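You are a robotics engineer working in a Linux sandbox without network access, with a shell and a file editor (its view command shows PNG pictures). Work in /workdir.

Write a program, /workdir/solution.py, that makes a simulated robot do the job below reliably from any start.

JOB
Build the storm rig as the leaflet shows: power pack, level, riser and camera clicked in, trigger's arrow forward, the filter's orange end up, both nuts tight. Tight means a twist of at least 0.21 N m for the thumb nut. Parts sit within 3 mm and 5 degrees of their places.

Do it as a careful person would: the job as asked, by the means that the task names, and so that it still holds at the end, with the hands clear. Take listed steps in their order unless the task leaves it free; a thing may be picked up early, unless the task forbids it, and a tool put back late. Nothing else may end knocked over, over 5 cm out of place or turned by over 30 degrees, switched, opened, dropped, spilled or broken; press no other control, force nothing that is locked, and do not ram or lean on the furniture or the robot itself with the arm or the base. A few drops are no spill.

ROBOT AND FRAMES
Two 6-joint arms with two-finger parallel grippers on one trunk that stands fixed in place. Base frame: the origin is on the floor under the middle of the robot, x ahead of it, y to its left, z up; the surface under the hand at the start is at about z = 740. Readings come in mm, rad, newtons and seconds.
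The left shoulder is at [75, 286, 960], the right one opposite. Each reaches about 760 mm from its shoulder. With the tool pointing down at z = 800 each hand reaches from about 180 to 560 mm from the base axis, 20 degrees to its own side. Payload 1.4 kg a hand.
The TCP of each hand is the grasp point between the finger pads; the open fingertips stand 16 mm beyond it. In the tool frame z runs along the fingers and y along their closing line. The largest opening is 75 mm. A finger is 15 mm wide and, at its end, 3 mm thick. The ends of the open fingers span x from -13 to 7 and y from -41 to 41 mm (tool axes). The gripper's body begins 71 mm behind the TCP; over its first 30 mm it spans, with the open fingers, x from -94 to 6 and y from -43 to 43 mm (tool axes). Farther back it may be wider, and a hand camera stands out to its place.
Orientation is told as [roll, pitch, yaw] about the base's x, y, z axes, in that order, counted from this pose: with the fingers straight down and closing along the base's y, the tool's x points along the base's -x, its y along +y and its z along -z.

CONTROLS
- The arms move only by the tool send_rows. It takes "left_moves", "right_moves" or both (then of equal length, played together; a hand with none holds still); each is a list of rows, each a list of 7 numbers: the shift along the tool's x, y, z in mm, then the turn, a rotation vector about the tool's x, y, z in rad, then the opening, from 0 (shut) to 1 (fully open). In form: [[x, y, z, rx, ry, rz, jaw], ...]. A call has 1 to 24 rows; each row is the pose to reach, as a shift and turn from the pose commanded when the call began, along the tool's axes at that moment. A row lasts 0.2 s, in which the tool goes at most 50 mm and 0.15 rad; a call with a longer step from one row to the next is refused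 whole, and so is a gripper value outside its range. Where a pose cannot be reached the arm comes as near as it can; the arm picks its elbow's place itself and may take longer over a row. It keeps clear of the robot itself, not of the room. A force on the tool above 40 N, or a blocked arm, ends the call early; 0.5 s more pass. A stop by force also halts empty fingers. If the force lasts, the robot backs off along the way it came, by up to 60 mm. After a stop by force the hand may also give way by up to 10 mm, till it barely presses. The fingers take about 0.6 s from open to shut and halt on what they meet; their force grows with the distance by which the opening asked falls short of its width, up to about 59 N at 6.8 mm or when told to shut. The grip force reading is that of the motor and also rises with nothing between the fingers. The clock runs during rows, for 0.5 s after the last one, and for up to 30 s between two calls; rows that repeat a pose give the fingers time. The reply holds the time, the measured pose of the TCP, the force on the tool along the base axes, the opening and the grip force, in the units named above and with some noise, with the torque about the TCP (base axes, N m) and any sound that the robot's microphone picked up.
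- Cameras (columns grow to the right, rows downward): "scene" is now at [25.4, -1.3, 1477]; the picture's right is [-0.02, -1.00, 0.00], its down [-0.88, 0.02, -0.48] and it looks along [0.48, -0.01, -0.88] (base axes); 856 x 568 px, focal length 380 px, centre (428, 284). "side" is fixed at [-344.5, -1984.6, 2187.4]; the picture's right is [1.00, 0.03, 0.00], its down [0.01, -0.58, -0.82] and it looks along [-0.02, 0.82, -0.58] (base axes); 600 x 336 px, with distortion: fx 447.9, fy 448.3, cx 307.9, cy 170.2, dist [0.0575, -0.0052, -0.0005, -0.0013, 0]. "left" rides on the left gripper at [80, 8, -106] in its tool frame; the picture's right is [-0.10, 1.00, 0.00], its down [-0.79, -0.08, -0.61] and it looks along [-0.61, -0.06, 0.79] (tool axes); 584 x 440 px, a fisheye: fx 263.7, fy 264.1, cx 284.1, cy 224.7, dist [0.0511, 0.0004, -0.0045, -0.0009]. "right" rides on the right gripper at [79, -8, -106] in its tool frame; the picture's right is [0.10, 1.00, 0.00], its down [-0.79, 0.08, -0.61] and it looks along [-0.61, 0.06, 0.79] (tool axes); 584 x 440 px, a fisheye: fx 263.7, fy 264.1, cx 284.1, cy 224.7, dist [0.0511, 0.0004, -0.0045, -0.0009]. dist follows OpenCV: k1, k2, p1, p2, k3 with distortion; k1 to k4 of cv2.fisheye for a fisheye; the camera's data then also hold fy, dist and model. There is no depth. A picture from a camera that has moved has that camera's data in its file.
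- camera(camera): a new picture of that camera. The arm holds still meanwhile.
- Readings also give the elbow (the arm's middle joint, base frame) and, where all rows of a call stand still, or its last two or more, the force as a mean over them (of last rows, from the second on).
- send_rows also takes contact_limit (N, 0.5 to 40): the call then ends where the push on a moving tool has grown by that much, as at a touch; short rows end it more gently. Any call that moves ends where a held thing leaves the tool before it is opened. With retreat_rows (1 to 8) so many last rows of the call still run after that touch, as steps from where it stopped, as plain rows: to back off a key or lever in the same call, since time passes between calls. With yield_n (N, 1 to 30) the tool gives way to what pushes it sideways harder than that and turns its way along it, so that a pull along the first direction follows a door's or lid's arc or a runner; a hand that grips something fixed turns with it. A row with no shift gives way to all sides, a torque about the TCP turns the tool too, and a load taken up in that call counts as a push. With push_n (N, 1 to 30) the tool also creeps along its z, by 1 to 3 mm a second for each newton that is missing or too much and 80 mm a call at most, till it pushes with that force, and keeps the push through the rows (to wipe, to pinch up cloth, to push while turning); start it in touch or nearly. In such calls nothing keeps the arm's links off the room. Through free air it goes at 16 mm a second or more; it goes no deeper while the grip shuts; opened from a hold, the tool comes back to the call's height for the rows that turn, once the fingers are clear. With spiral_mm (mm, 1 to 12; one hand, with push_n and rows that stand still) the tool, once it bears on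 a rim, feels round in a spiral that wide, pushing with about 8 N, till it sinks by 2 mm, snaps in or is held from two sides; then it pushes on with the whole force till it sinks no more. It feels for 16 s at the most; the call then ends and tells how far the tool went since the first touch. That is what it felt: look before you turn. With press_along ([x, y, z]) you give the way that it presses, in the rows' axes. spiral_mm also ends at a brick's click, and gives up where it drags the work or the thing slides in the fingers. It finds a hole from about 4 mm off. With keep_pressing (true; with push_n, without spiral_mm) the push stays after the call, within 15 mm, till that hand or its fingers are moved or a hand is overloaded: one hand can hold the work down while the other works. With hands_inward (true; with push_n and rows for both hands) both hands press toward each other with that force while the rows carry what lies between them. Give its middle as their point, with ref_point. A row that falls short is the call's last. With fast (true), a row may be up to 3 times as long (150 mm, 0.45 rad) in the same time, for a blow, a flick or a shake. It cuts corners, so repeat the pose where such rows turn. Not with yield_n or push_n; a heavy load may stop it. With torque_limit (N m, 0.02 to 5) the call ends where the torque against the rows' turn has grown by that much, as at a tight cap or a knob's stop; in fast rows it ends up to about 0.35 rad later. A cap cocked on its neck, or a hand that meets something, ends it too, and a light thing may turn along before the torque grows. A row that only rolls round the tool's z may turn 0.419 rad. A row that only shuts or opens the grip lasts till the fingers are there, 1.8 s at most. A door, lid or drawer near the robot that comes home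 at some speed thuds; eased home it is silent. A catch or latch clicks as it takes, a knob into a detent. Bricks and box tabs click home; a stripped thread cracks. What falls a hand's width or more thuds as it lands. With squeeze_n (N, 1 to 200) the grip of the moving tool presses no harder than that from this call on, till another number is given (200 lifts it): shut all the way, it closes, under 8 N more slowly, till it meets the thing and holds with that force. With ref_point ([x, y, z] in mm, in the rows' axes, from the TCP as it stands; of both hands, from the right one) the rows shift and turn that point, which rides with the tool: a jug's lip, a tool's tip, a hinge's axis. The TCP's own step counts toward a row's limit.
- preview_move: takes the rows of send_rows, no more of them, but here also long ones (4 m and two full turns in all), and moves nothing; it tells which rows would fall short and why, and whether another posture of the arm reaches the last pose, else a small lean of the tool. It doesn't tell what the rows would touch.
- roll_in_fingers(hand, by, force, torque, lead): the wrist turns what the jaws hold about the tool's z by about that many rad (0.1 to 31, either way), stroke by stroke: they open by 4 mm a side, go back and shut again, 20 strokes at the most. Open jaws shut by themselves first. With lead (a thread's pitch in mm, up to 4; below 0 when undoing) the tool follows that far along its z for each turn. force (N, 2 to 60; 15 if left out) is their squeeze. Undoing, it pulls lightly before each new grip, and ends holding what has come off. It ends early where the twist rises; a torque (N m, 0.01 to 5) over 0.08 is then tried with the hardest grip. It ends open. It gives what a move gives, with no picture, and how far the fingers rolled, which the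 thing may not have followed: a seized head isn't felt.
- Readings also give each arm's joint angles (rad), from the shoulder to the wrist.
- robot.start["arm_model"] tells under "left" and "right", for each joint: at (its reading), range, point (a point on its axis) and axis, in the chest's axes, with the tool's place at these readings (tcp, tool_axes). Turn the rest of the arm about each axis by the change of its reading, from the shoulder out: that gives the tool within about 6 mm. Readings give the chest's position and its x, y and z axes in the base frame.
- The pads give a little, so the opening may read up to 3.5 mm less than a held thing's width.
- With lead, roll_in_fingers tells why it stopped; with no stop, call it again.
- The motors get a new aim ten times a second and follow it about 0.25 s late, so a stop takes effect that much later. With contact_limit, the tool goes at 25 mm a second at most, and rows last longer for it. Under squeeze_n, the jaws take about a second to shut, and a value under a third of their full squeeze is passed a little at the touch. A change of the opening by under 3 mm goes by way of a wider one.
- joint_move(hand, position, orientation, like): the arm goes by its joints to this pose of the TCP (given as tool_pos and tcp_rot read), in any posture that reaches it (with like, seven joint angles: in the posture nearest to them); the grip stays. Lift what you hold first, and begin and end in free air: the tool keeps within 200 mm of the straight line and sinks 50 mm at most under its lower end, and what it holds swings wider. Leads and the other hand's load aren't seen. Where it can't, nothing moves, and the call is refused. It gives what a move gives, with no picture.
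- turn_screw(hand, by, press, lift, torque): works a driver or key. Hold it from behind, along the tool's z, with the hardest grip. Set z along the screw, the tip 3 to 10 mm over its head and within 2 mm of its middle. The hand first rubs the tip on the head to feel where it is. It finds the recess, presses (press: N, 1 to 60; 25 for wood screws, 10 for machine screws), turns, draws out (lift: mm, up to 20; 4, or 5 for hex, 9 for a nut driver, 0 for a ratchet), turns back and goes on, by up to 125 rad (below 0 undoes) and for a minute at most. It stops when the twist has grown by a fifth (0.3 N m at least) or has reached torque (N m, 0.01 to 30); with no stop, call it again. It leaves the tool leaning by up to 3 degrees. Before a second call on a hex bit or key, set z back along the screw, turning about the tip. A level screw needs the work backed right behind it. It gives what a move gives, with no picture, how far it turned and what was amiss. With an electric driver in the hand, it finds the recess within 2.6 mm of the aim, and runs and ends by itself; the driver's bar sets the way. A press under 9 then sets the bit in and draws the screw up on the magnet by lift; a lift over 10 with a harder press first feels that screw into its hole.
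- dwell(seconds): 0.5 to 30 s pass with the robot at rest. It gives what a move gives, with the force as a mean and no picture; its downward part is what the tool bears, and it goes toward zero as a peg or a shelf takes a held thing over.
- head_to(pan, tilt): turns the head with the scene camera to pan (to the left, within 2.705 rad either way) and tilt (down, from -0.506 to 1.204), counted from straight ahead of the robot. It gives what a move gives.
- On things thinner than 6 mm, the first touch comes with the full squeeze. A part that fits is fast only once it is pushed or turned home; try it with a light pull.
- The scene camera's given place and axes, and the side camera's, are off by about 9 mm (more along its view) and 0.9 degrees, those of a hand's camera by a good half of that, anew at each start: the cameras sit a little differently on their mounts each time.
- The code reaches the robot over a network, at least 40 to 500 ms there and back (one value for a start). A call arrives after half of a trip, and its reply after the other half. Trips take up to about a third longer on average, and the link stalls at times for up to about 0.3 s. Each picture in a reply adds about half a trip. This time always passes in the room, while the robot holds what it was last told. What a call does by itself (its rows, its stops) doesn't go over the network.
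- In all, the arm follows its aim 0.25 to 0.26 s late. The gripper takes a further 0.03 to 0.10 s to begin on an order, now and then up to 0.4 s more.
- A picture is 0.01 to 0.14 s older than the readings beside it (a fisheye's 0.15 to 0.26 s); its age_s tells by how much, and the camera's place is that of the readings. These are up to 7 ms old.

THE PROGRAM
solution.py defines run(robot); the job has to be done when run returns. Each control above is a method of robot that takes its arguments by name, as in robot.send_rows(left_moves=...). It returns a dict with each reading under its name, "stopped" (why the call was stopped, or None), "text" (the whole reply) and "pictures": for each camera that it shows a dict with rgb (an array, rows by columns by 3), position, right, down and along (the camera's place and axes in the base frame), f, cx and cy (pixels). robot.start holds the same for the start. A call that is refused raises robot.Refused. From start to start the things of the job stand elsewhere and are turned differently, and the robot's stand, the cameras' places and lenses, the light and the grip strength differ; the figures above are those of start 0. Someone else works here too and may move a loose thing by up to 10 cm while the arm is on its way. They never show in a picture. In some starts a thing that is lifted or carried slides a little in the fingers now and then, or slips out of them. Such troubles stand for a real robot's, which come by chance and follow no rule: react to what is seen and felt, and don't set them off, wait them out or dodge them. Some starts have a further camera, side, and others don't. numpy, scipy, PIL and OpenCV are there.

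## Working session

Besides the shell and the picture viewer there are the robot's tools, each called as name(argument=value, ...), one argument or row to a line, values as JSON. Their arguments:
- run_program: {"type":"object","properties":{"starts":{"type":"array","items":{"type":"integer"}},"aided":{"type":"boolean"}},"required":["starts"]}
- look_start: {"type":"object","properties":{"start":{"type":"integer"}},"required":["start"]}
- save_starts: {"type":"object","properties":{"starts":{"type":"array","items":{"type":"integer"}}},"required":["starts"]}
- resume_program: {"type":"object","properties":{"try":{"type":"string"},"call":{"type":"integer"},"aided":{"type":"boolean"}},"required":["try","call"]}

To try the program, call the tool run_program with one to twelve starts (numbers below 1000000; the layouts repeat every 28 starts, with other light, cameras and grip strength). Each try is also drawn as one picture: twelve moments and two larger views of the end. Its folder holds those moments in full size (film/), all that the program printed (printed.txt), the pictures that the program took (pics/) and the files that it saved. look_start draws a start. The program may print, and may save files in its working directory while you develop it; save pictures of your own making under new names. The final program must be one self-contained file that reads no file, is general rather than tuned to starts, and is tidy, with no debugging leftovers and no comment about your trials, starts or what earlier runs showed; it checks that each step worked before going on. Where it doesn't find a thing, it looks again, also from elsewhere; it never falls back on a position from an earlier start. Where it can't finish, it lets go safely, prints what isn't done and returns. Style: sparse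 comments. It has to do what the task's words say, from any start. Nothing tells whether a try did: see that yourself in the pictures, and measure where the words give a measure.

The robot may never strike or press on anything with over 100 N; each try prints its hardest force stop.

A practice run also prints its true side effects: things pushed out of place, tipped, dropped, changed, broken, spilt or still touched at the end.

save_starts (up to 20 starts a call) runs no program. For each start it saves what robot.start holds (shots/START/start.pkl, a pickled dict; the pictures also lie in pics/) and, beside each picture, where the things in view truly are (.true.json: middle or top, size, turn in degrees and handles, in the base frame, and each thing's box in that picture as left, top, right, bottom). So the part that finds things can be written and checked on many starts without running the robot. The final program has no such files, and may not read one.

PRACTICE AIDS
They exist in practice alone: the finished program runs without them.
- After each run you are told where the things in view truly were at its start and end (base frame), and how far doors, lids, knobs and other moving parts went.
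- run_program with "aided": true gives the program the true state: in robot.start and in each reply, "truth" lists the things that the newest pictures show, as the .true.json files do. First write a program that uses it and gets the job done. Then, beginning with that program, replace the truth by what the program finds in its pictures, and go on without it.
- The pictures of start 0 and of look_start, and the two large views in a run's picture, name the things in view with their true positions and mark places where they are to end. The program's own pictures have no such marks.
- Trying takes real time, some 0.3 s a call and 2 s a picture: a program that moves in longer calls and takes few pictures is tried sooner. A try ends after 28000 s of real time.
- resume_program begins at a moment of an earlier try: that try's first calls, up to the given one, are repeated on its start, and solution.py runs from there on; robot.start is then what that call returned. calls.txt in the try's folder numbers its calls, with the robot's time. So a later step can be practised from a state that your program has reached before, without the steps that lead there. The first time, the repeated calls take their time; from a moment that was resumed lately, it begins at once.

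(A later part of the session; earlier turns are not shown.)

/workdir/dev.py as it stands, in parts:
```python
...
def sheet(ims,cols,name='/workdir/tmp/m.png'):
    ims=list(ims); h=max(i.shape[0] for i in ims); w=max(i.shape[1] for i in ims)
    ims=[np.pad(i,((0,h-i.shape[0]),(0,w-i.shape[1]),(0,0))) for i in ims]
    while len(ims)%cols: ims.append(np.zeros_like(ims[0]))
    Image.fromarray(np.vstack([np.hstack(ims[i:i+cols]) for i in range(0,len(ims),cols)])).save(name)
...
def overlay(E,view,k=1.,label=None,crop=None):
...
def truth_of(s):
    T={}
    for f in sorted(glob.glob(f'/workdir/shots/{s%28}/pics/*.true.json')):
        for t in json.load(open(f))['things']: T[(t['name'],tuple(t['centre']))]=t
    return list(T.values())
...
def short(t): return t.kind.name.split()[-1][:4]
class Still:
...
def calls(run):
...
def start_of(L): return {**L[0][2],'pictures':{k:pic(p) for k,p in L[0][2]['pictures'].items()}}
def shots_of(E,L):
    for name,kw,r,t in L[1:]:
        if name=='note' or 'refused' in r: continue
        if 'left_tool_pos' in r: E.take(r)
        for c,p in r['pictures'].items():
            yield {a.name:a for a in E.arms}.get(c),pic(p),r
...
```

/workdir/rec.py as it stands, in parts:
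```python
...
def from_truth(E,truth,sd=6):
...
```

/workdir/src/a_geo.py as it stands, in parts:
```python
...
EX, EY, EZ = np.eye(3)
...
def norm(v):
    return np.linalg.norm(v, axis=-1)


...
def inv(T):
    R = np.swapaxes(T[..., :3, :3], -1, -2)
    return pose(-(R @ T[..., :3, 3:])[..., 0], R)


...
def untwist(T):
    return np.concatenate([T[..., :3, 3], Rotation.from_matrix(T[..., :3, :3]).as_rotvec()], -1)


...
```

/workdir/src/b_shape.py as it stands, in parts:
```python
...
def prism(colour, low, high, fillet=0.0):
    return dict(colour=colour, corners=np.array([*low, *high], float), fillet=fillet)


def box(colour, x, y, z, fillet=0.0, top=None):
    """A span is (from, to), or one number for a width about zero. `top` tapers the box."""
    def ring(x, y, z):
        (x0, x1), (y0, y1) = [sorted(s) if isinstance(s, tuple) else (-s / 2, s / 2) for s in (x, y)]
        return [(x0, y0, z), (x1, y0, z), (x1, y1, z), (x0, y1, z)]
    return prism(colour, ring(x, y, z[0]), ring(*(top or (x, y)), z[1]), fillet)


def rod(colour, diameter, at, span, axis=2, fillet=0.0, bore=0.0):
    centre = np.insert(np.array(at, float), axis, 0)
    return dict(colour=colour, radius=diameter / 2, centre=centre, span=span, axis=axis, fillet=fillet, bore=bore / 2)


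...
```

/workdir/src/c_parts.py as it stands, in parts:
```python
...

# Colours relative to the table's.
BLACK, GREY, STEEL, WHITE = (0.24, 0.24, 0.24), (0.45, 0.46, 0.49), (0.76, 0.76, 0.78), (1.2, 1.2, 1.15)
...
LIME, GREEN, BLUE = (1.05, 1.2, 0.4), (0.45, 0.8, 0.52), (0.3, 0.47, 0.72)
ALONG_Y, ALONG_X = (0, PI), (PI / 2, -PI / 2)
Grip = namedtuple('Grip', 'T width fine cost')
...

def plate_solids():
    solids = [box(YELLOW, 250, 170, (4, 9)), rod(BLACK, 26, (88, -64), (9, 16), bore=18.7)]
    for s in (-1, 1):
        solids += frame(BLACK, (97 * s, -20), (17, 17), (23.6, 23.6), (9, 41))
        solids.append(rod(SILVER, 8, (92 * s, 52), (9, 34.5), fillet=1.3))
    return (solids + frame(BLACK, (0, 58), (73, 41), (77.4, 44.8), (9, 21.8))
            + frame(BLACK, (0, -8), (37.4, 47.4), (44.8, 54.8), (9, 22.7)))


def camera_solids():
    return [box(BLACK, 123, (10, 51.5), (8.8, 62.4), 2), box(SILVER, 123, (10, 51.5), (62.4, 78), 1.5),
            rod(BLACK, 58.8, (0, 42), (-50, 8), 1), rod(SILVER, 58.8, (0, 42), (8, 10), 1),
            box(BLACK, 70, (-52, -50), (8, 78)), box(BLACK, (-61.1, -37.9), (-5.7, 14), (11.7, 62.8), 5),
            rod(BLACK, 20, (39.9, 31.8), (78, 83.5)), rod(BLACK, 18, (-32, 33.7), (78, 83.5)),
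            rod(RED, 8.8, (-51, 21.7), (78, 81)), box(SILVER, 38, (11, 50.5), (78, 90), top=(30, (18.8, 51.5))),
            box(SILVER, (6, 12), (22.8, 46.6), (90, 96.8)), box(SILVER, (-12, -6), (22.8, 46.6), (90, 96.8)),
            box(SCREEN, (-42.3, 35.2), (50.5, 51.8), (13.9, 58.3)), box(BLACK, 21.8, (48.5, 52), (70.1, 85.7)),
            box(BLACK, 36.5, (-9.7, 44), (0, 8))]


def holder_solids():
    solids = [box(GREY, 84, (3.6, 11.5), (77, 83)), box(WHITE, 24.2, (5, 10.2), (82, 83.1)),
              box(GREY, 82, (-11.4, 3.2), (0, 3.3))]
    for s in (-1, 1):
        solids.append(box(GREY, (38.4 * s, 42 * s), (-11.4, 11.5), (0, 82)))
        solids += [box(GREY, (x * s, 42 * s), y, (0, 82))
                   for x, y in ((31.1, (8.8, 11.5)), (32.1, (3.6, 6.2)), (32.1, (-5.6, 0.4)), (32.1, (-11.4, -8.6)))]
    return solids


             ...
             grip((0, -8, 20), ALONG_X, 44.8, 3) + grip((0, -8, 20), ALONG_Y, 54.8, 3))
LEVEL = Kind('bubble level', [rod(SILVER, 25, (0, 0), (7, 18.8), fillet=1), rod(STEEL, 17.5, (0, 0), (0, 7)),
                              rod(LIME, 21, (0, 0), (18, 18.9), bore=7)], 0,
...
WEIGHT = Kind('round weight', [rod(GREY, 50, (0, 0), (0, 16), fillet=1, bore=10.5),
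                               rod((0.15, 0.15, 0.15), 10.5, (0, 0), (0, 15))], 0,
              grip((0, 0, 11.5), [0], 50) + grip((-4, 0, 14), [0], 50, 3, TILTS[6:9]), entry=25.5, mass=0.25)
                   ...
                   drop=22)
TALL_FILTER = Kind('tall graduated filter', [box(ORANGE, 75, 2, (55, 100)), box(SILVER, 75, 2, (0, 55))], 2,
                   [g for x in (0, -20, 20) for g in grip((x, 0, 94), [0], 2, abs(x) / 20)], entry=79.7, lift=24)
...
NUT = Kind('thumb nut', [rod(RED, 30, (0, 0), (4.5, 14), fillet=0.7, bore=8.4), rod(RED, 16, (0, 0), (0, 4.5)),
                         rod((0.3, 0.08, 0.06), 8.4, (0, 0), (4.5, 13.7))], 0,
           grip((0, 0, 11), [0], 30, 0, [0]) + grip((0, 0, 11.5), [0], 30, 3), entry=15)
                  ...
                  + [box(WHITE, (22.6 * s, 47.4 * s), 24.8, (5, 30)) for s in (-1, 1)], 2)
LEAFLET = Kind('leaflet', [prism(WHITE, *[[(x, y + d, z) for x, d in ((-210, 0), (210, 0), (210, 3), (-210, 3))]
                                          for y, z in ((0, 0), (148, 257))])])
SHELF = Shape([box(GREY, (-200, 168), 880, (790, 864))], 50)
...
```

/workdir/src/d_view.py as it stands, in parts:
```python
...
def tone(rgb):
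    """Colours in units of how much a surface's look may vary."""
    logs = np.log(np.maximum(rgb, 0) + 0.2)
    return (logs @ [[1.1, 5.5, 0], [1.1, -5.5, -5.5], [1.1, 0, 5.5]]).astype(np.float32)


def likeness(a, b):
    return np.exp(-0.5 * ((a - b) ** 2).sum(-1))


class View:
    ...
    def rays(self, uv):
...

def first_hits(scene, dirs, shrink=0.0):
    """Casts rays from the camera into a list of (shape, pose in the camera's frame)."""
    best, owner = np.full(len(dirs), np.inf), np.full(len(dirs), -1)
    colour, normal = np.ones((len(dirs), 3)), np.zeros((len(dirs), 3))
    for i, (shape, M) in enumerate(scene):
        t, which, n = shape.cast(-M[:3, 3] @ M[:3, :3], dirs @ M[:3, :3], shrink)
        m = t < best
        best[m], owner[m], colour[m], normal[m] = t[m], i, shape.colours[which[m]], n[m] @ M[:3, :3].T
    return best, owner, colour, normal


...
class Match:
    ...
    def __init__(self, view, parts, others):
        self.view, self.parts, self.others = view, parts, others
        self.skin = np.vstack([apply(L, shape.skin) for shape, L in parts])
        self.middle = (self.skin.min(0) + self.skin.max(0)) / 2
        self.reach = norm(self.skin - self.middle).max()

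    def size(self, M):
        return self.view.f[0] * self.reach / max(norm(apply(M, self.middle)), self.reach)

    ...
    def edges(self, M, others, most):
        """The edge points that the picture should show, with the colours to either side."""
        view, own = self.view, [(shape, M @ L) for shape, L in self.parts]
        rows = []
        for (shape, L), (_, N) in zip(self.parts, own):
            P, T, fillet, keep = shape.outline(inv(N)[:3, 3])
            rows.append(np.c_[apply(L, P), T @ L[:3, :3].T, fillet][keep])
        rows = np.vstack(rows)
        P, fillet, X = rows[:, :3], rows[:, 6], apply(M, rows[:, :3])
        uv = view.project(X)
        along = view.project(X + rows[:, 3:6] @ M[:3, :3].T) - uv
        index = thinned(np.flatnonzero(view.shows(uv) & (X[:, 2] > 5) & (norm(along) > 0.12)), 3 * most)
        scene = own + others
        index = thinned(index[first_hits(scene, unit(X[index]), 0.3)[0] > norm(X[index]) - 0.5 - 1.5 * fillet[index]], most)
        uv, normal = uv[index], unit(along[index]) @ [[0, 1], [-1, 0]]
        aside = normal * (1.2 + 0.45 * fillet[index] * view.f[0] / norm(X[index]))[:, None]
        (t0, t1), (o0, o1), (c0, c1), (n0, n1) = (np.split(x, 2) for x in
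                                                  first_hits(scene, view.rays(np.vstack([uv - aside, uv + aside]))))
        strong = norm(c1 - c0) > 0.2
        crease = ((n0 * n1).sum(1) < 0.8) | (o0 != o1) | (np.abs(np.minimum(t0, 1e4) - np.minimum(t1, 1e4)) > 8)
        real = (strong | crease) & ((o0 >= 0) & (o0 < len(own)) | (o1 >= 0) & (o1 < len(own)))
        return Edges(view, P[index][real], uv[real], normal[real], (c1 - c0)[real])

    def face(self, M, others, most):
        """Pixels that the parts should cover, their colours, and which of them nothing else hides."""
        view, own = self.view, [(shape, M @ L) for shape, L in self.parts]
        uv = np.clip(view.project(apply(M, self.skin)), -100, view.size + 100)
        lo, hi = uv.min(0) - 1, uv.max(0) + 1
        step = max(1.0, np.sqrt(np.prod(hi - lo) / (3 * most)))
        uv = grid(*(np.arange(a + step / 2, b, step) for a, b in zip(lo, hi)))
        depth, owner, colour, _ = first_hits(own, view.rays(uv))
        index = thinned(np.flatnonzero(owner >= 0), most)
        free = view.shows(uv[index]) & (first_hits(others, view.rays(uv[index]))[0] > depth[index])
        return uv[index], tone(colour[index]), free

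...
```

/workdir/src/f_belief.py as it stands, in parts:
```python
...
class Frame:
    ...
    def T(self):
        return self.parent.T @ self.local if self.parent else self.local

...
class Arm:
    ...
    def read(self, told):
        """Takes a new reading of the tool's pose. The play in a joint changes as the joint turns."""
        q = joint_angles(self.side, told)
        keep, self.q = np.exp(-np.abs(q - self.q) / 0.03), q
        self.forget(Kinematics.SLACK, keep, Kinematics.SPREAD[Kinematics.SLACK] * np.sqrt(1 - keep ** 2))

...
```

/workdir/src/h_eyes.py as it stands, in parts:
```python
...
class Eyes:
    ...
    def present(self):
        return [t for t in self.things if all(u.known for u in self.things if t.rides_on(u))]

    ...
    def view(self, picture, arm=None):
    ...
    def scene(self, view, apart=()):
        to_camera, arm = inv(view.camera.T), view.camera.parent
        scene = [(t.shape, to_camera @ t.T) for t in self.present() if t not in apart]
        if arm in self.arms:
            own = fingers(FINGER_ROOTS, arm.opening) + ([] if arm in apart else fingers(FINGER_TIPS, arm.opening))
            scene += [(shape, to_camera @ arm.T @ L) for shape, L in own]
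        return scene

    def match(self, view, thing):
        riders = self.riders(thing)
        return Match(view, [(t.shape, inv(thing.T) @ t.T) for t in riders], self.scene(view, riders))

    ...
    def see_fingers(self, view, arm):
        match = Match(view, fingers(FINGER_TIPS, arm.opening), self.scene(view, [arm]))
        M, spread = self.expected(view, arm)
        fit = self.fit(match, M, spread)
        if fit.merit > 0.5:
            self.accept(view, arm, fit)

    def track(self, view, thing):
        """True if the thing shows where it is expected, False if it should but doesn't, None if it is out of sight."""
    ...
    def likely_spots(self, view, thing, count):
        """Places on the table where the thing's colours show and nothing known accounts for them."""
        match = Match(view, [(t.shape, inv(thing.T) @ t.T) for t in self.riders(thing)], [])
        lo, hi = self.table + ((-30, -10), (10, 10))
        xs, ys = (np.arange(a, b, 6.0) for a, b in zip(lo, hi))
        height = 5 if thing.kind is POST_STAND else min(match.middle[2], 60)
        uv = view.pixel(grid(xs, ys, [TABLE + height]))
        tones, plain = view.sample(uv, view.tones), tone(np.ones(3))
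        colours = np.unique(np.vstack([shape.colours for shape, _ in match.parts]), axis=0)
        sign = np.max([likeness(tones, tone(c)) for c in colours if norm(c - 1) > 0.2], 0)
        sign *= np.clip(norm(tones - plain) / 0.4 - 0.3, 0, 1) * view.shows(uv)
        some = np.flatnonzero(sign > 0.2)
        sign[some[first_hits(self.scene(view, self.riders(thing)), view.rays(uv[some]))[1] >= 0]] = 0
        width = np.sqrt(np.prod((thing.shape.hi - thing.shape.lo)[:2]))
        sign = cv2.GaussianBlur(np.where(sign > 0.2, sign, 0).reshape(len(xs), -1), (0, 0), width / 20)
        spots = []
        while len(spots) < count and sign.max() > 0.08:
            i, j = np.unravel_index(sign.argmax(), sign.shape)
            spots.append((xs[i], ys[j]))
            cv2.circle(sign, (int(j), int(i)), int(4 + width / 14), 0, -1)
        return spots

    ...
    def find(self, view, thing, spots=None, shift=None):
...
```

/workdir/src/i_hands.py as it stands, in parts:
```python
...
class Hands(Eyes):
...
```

```bash
cd /workdir && python - <<'E'
s=open('src/c_parts.py').read()
a=s.index('# Colours relative'); b=s.index('ALONG_Y, ALONG_X')
s=s[:a]+'''# Colours of level faces against the table's, and how bright upright faces are against level ones.
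BLACK, SHINY_BLACK, HOLE = (0.26, 0.26, 0.26, 0.62), (0.3, 0.26, 0.18, 0.6), (0.13, 0.12, 0.12, 1)
GREY, SCREEN, SLATE = (0.5, 0.51, 0.53, 0.62), (0.5, 0.52, 0.52, 0.62), (0.55, 0.64, 0.7, 0.7)
SILVER, BRASSY, STEEL = (0.88, 0.87, 0.85, 0.77), (1.0, 0.9, 0.6, 0.7), (0.72, 0.71, 0.71, 1)
WHITE, PAPER, CLEAR = (1.1, 1.09, 1.05, 0.85), (1.25, 1.22, 1.18, 1), (0.85, 0.82, 0.78, 1)
YELLOW, ORANGE, AMBER = (1.13, 0.91, 0.3, 0.65), (1.25, 0.66, 0.34, 0.56), (0.66, 0.3, 0.14, 1)
RED, DARK_RED, LIME = (1.0, 0.36, 0.33, 0.6), (0.29, 0.05, 0.04, 1), (1.1, 1.21, 0.54, 0.7)
GREEN, BLUE = (0.46, 0.82, 0.55, 0.6), (0.35, 0.54, 0.79, 0.61)
'''+s[b:]
a=s.index('def plate_solids'); b=s.index('def camera_solids')
s=s[:a]+s[a:b].replace('BLACK','SHINY_BLACK').replace('SILVER','BRASSY')+s[b:]
s=s.replace("rod((0.15, 0.15, 0.15), 10.5","rod(HOLE, 10.5").replace("rod((0.3, 0.08, 0.06), 8.4","rod(DARK_RED, 8.4")
s=s.replace("box(WHITE, 24.2,","box(PAPER, 24.2,").replace("prism(WHITE, *[[(x, y + d","prism(PAPER, *[[(x, y + d")
s=s.replace("[box(ORANGE, 75, 2, (55, 100)), box(SILVER, 75, 2, (0, 55))]","[box(AMBER, 75, 2, (55, 100)), box(CLEAR, 75, 2, (0, 55))]")
s=s.replace("rod(STEEL, 17.5, (0, 0), (0, 7))","rod(SCREEN, 17.5, (0, 0), (0, 7))")
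open('src/c_parts.py','w').write(s)
s=open('src/d_view.py').read()
s=s.replace('''    logs = np.log(np.maximum(rgb, 0) + 0.2)
    return (logs @ [[1.1, 5.5, 0], [1.1, -5.5, -5.5], [1.1, 0, 5.5]]).astype(np.float32)
''','''    t = np.log(np.maximum(rgb, 0) + 0.2) @ np.float32([[0.9, 5, 0], [0.9, -5, -5], [0.9, 0, 5]])
    t[..., 1:] /= np.sqrt(1 + norm(t[..., 1:]) / 1.5)[..., None]
    return t.astype(np.float32)
''')
s=s.replace('''def first_hits(scene, dirs, shrink=0.0):
    """Casts rays from the camera into a list of (shape, pose in the camera's frame)."""''','''def first_hits(scene, dirs, shrink=0.0, up=EZ):
    """Casts rays from the camera into a list of (shape, pose in the camera's frame)."""''')
s=s.replace("colour, normal = np.ones((len(dirs), 3)), np.zeros((len(dirs), 3))","colour, normal = np.tile([0.92, 0.92, 0.92, 1], (len(dirs), 1)), np.zeros((len(dirs), 3))")
s=s.replace("    return best, owner, colour, normal\n","    shade = colour[:, 3] + (1 - colour[:, 3]) * np.maximum(normal @ up, 0)\n    return best, owner, colour[:, :3] * shade[:, None], normal\n")
s=s.replace("self.view, self.parts, self.others = view, parts, others","self.view, self.parts, self.others, self.up = view, parts, others, view.camera.T[2, :3]")
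s=s.replace('''        (t0, t1), (o0, o1), (c0, c1), (n0, n1) = (np.split(x, 2) for x in
                                                  first_hits(scene, view.rays(np.vstack([uv - aside, uv + aside]))))
''','''        sides = first_hits(scene, view.rays(np.vstack([uv - aside, uv + aside])), up=self.up)
        (t0, t1), (o0, o1), (c0, c1), (n0, n1) = (np.split(x, 2) for x in sides)
''')
s=s.replace("first_hits(own, view.rays(uv))","first_hits(own, view.rays(uv), up=self.up)")
open('src/d_view.py','w').write(s)
s=open('src/h_eyes.py').read()
s=s.replace('''        sign = np.max([likeness(tones, tone(c)) for c in colours if norm(c - 1) > 0.2], 0)''','''        sign = np.max([likeness(tones, tone(c[:3] * shade)) for c in colours for shade in (1, c[3])], 0)''')
s=s.replace("""        scene = [(t.shape, to_camera @ t.T) for t in self.present() if t not in apart]
""","""        scene = [(t.shape, to_camera @ t.T) for t in self.present() if t not in apart] + [(SHELF, to_camera)]
""")
open('src/h_eyes.py','w').write(s)
E
cat > tmp/trk.py <<'E'
exec(open('dev.py').read())
run=sys.argv[1]; want=list(map(int,sys.argv[2:])); ims=[]
L=calls(run); E=Hands(Still(start_of(L))); from_truth(E,truth_of(int(run[9:])),1); E.table=np.array([[290.,-600],[800,350]])
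_fit=E.fit
def fit(m,M,S,turns=None):
    f=_fit(m,M,S,turns); sh=untwist(inv(M)@f.M); E.last=f'{f.merit:.2f}/{sh@np.linalg.solve(S,sh):.0f}'; return f
E.fit=fit
for i,(arm,p,r) in enumerate(shots_of(E,L)):
    v=E.view(p,arm); o=[]
    if arm: E.see_fingers(v,arm); o.append('F'+E.last)
    if i in want: ims.append(overlay(E,v,1,i))
    ts=sorted([t for t in E.present() if t.parent is None],key=lambda t:-E.match(v,t).size(inv(v.camera.T)@t.T))
    for t in ts:
        if not arm or norm(t.T[:3,3]-v.camera.T[:3,3])<480:
            x=E.track(v,t)
            if x is not None: o.append(('' if x else '!')+short(t)+E.last)
    if not arm: E.find(v,E.things[2])
    print(i,' '.join(o))
    if i in want: ims.append(overlay(E,v,1,i))
for a in E.arms: print((a.kin.values[:12]*57.3).round(1),a.kin.values[12:15].round(),(a.kin.values[15:18]*57.3).round(1),untwist(inv(a.mount)@a.camera.local)*[1,1,1,57,57,57])
if ims: sheet(ims,2)
E
python tmp/trk.py 014_start34 1 6
```

```text
0 plat0.91/1 roof0.99/4 stan0.84/1 came0.82/2 stan0.77/3 hold0.89/0 rise0.87/1 pack0.84/1 trig0.93/1 weig0.96/0 weig0.95/1 nut0.93/0 nut0.89/0 leve0.75/1
1 F0.67/12 leaf0.90/5 !plat0.80/51 nut0.81/30 leve0.68/1 nut0.76/1
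2 F0.59/3 leaf0.90/5 plat0.70/29 weig0.94/5 weig0.97/4
3 F0.72/0 roof0.88/5 stan0.73/6 weig0.91/5 weig0.91/5
4 F0.51/1 plat0.91/6 leaf0.54/9 came0.79/3 trig0.49/3 nut0.81/2 weig0.95/1 leve0.65/1 nut0.83/1
5 F0.71/3 roof0.97/1 plat0.82/3 stan0.77/2 weig0.95/1
6 F0.64/3 !leaf0.43/20 plat0.91/1 came0.82/0 rise0.89/1 trig0.71/1 nut0.97/3 !leve0.38/0 nut0.82/0
7 F0.59/1 stan0.68/6 came0.79/3 hold0.80/2 pack0.79/3
8 F0.71/1 came0.75/3 stan0.51/8 plat0.88/1 trig0.79/6 pack0.76/1 nut0.90/1 leve0.65/2 nut0.89/2
9 F0.66/1 stan0.61/4 came0.74/1 rise0.89/1 hold0.82/1 trig0.80/2 nut0.92/0 leve0.58/0
10 F0.61/0 plat0.89/1 came0.67/3 rise0.90/1 trig0.85/0 pack0.73/0 nut0.95/1 leve0.55/2 nut0.96/0
[ 0.5 -0.4  0.  -0.4  1.1 -0.1  0.   0.1  0.8  1.5  0.3  0. ] [ 4. -2.  2.] [ 0.4 -0.2 -0. ] [-5.51 -1.77 14.3   0.1  -0.11 -0.31]
[ 0.5  0.  -0.4  1.   0.9 -0.3  0.  -0.   0.8  1.3  0.2  0. ] [ 7. -0. -1.] [-0.3 -0.3  0. ] [ 0.29 -0.92 -7.36 -0.35  0.17  0.16]
```

View /workdir/tmp/m.png

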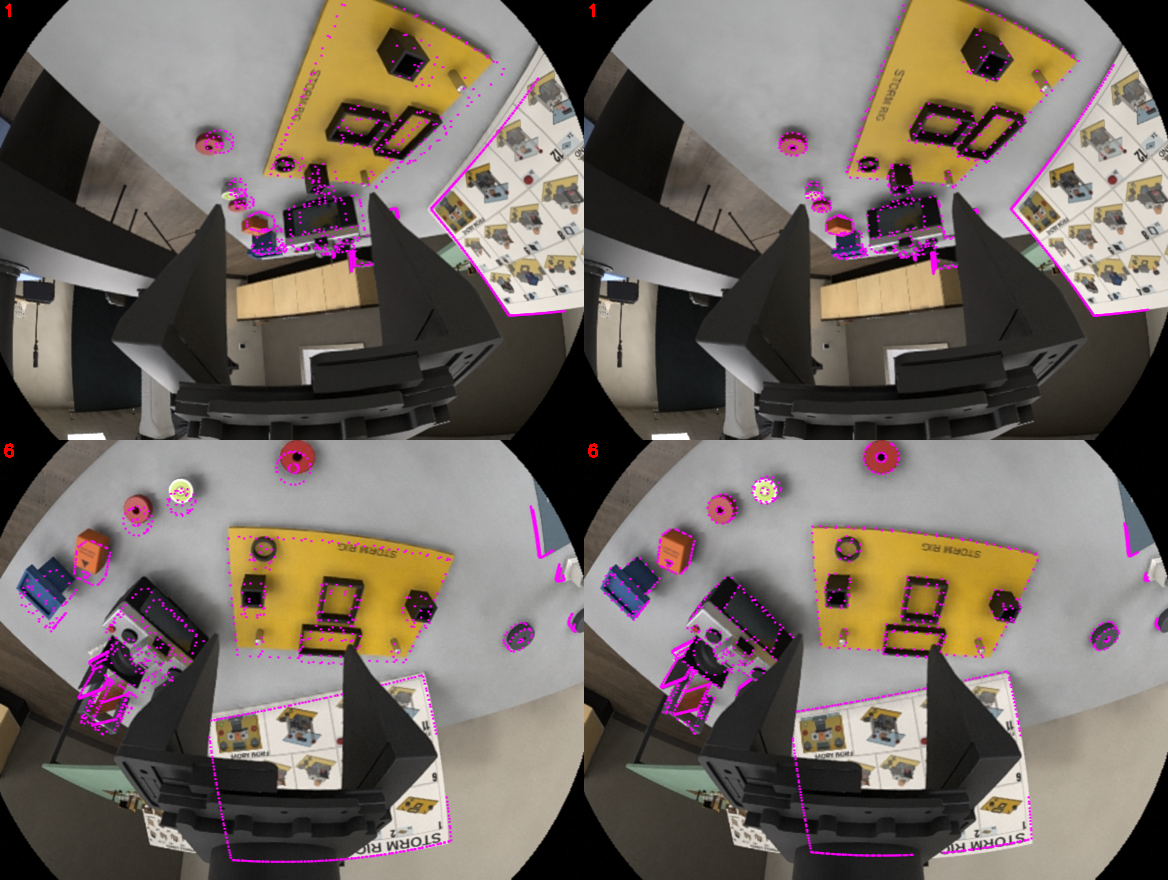

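```bash
cd /workdir && ls && wc -l src/*.py
```

```text
dev.py
kin.py
mk.py
mv0.py
pics
rec.py
runs
shots
solution.py
src
start0
tmp
vis.py
  104 src/a_geo.py
  185 src/b_shape.py
  128 src/c_parts.py
  276 src/d_view.py
  118 src/e_arm.py
  128 src/f_belief.py
  280 src/g_plan.py
  221 src/h_eyes.py
  115 src/i_hands.py
 1555 total
```

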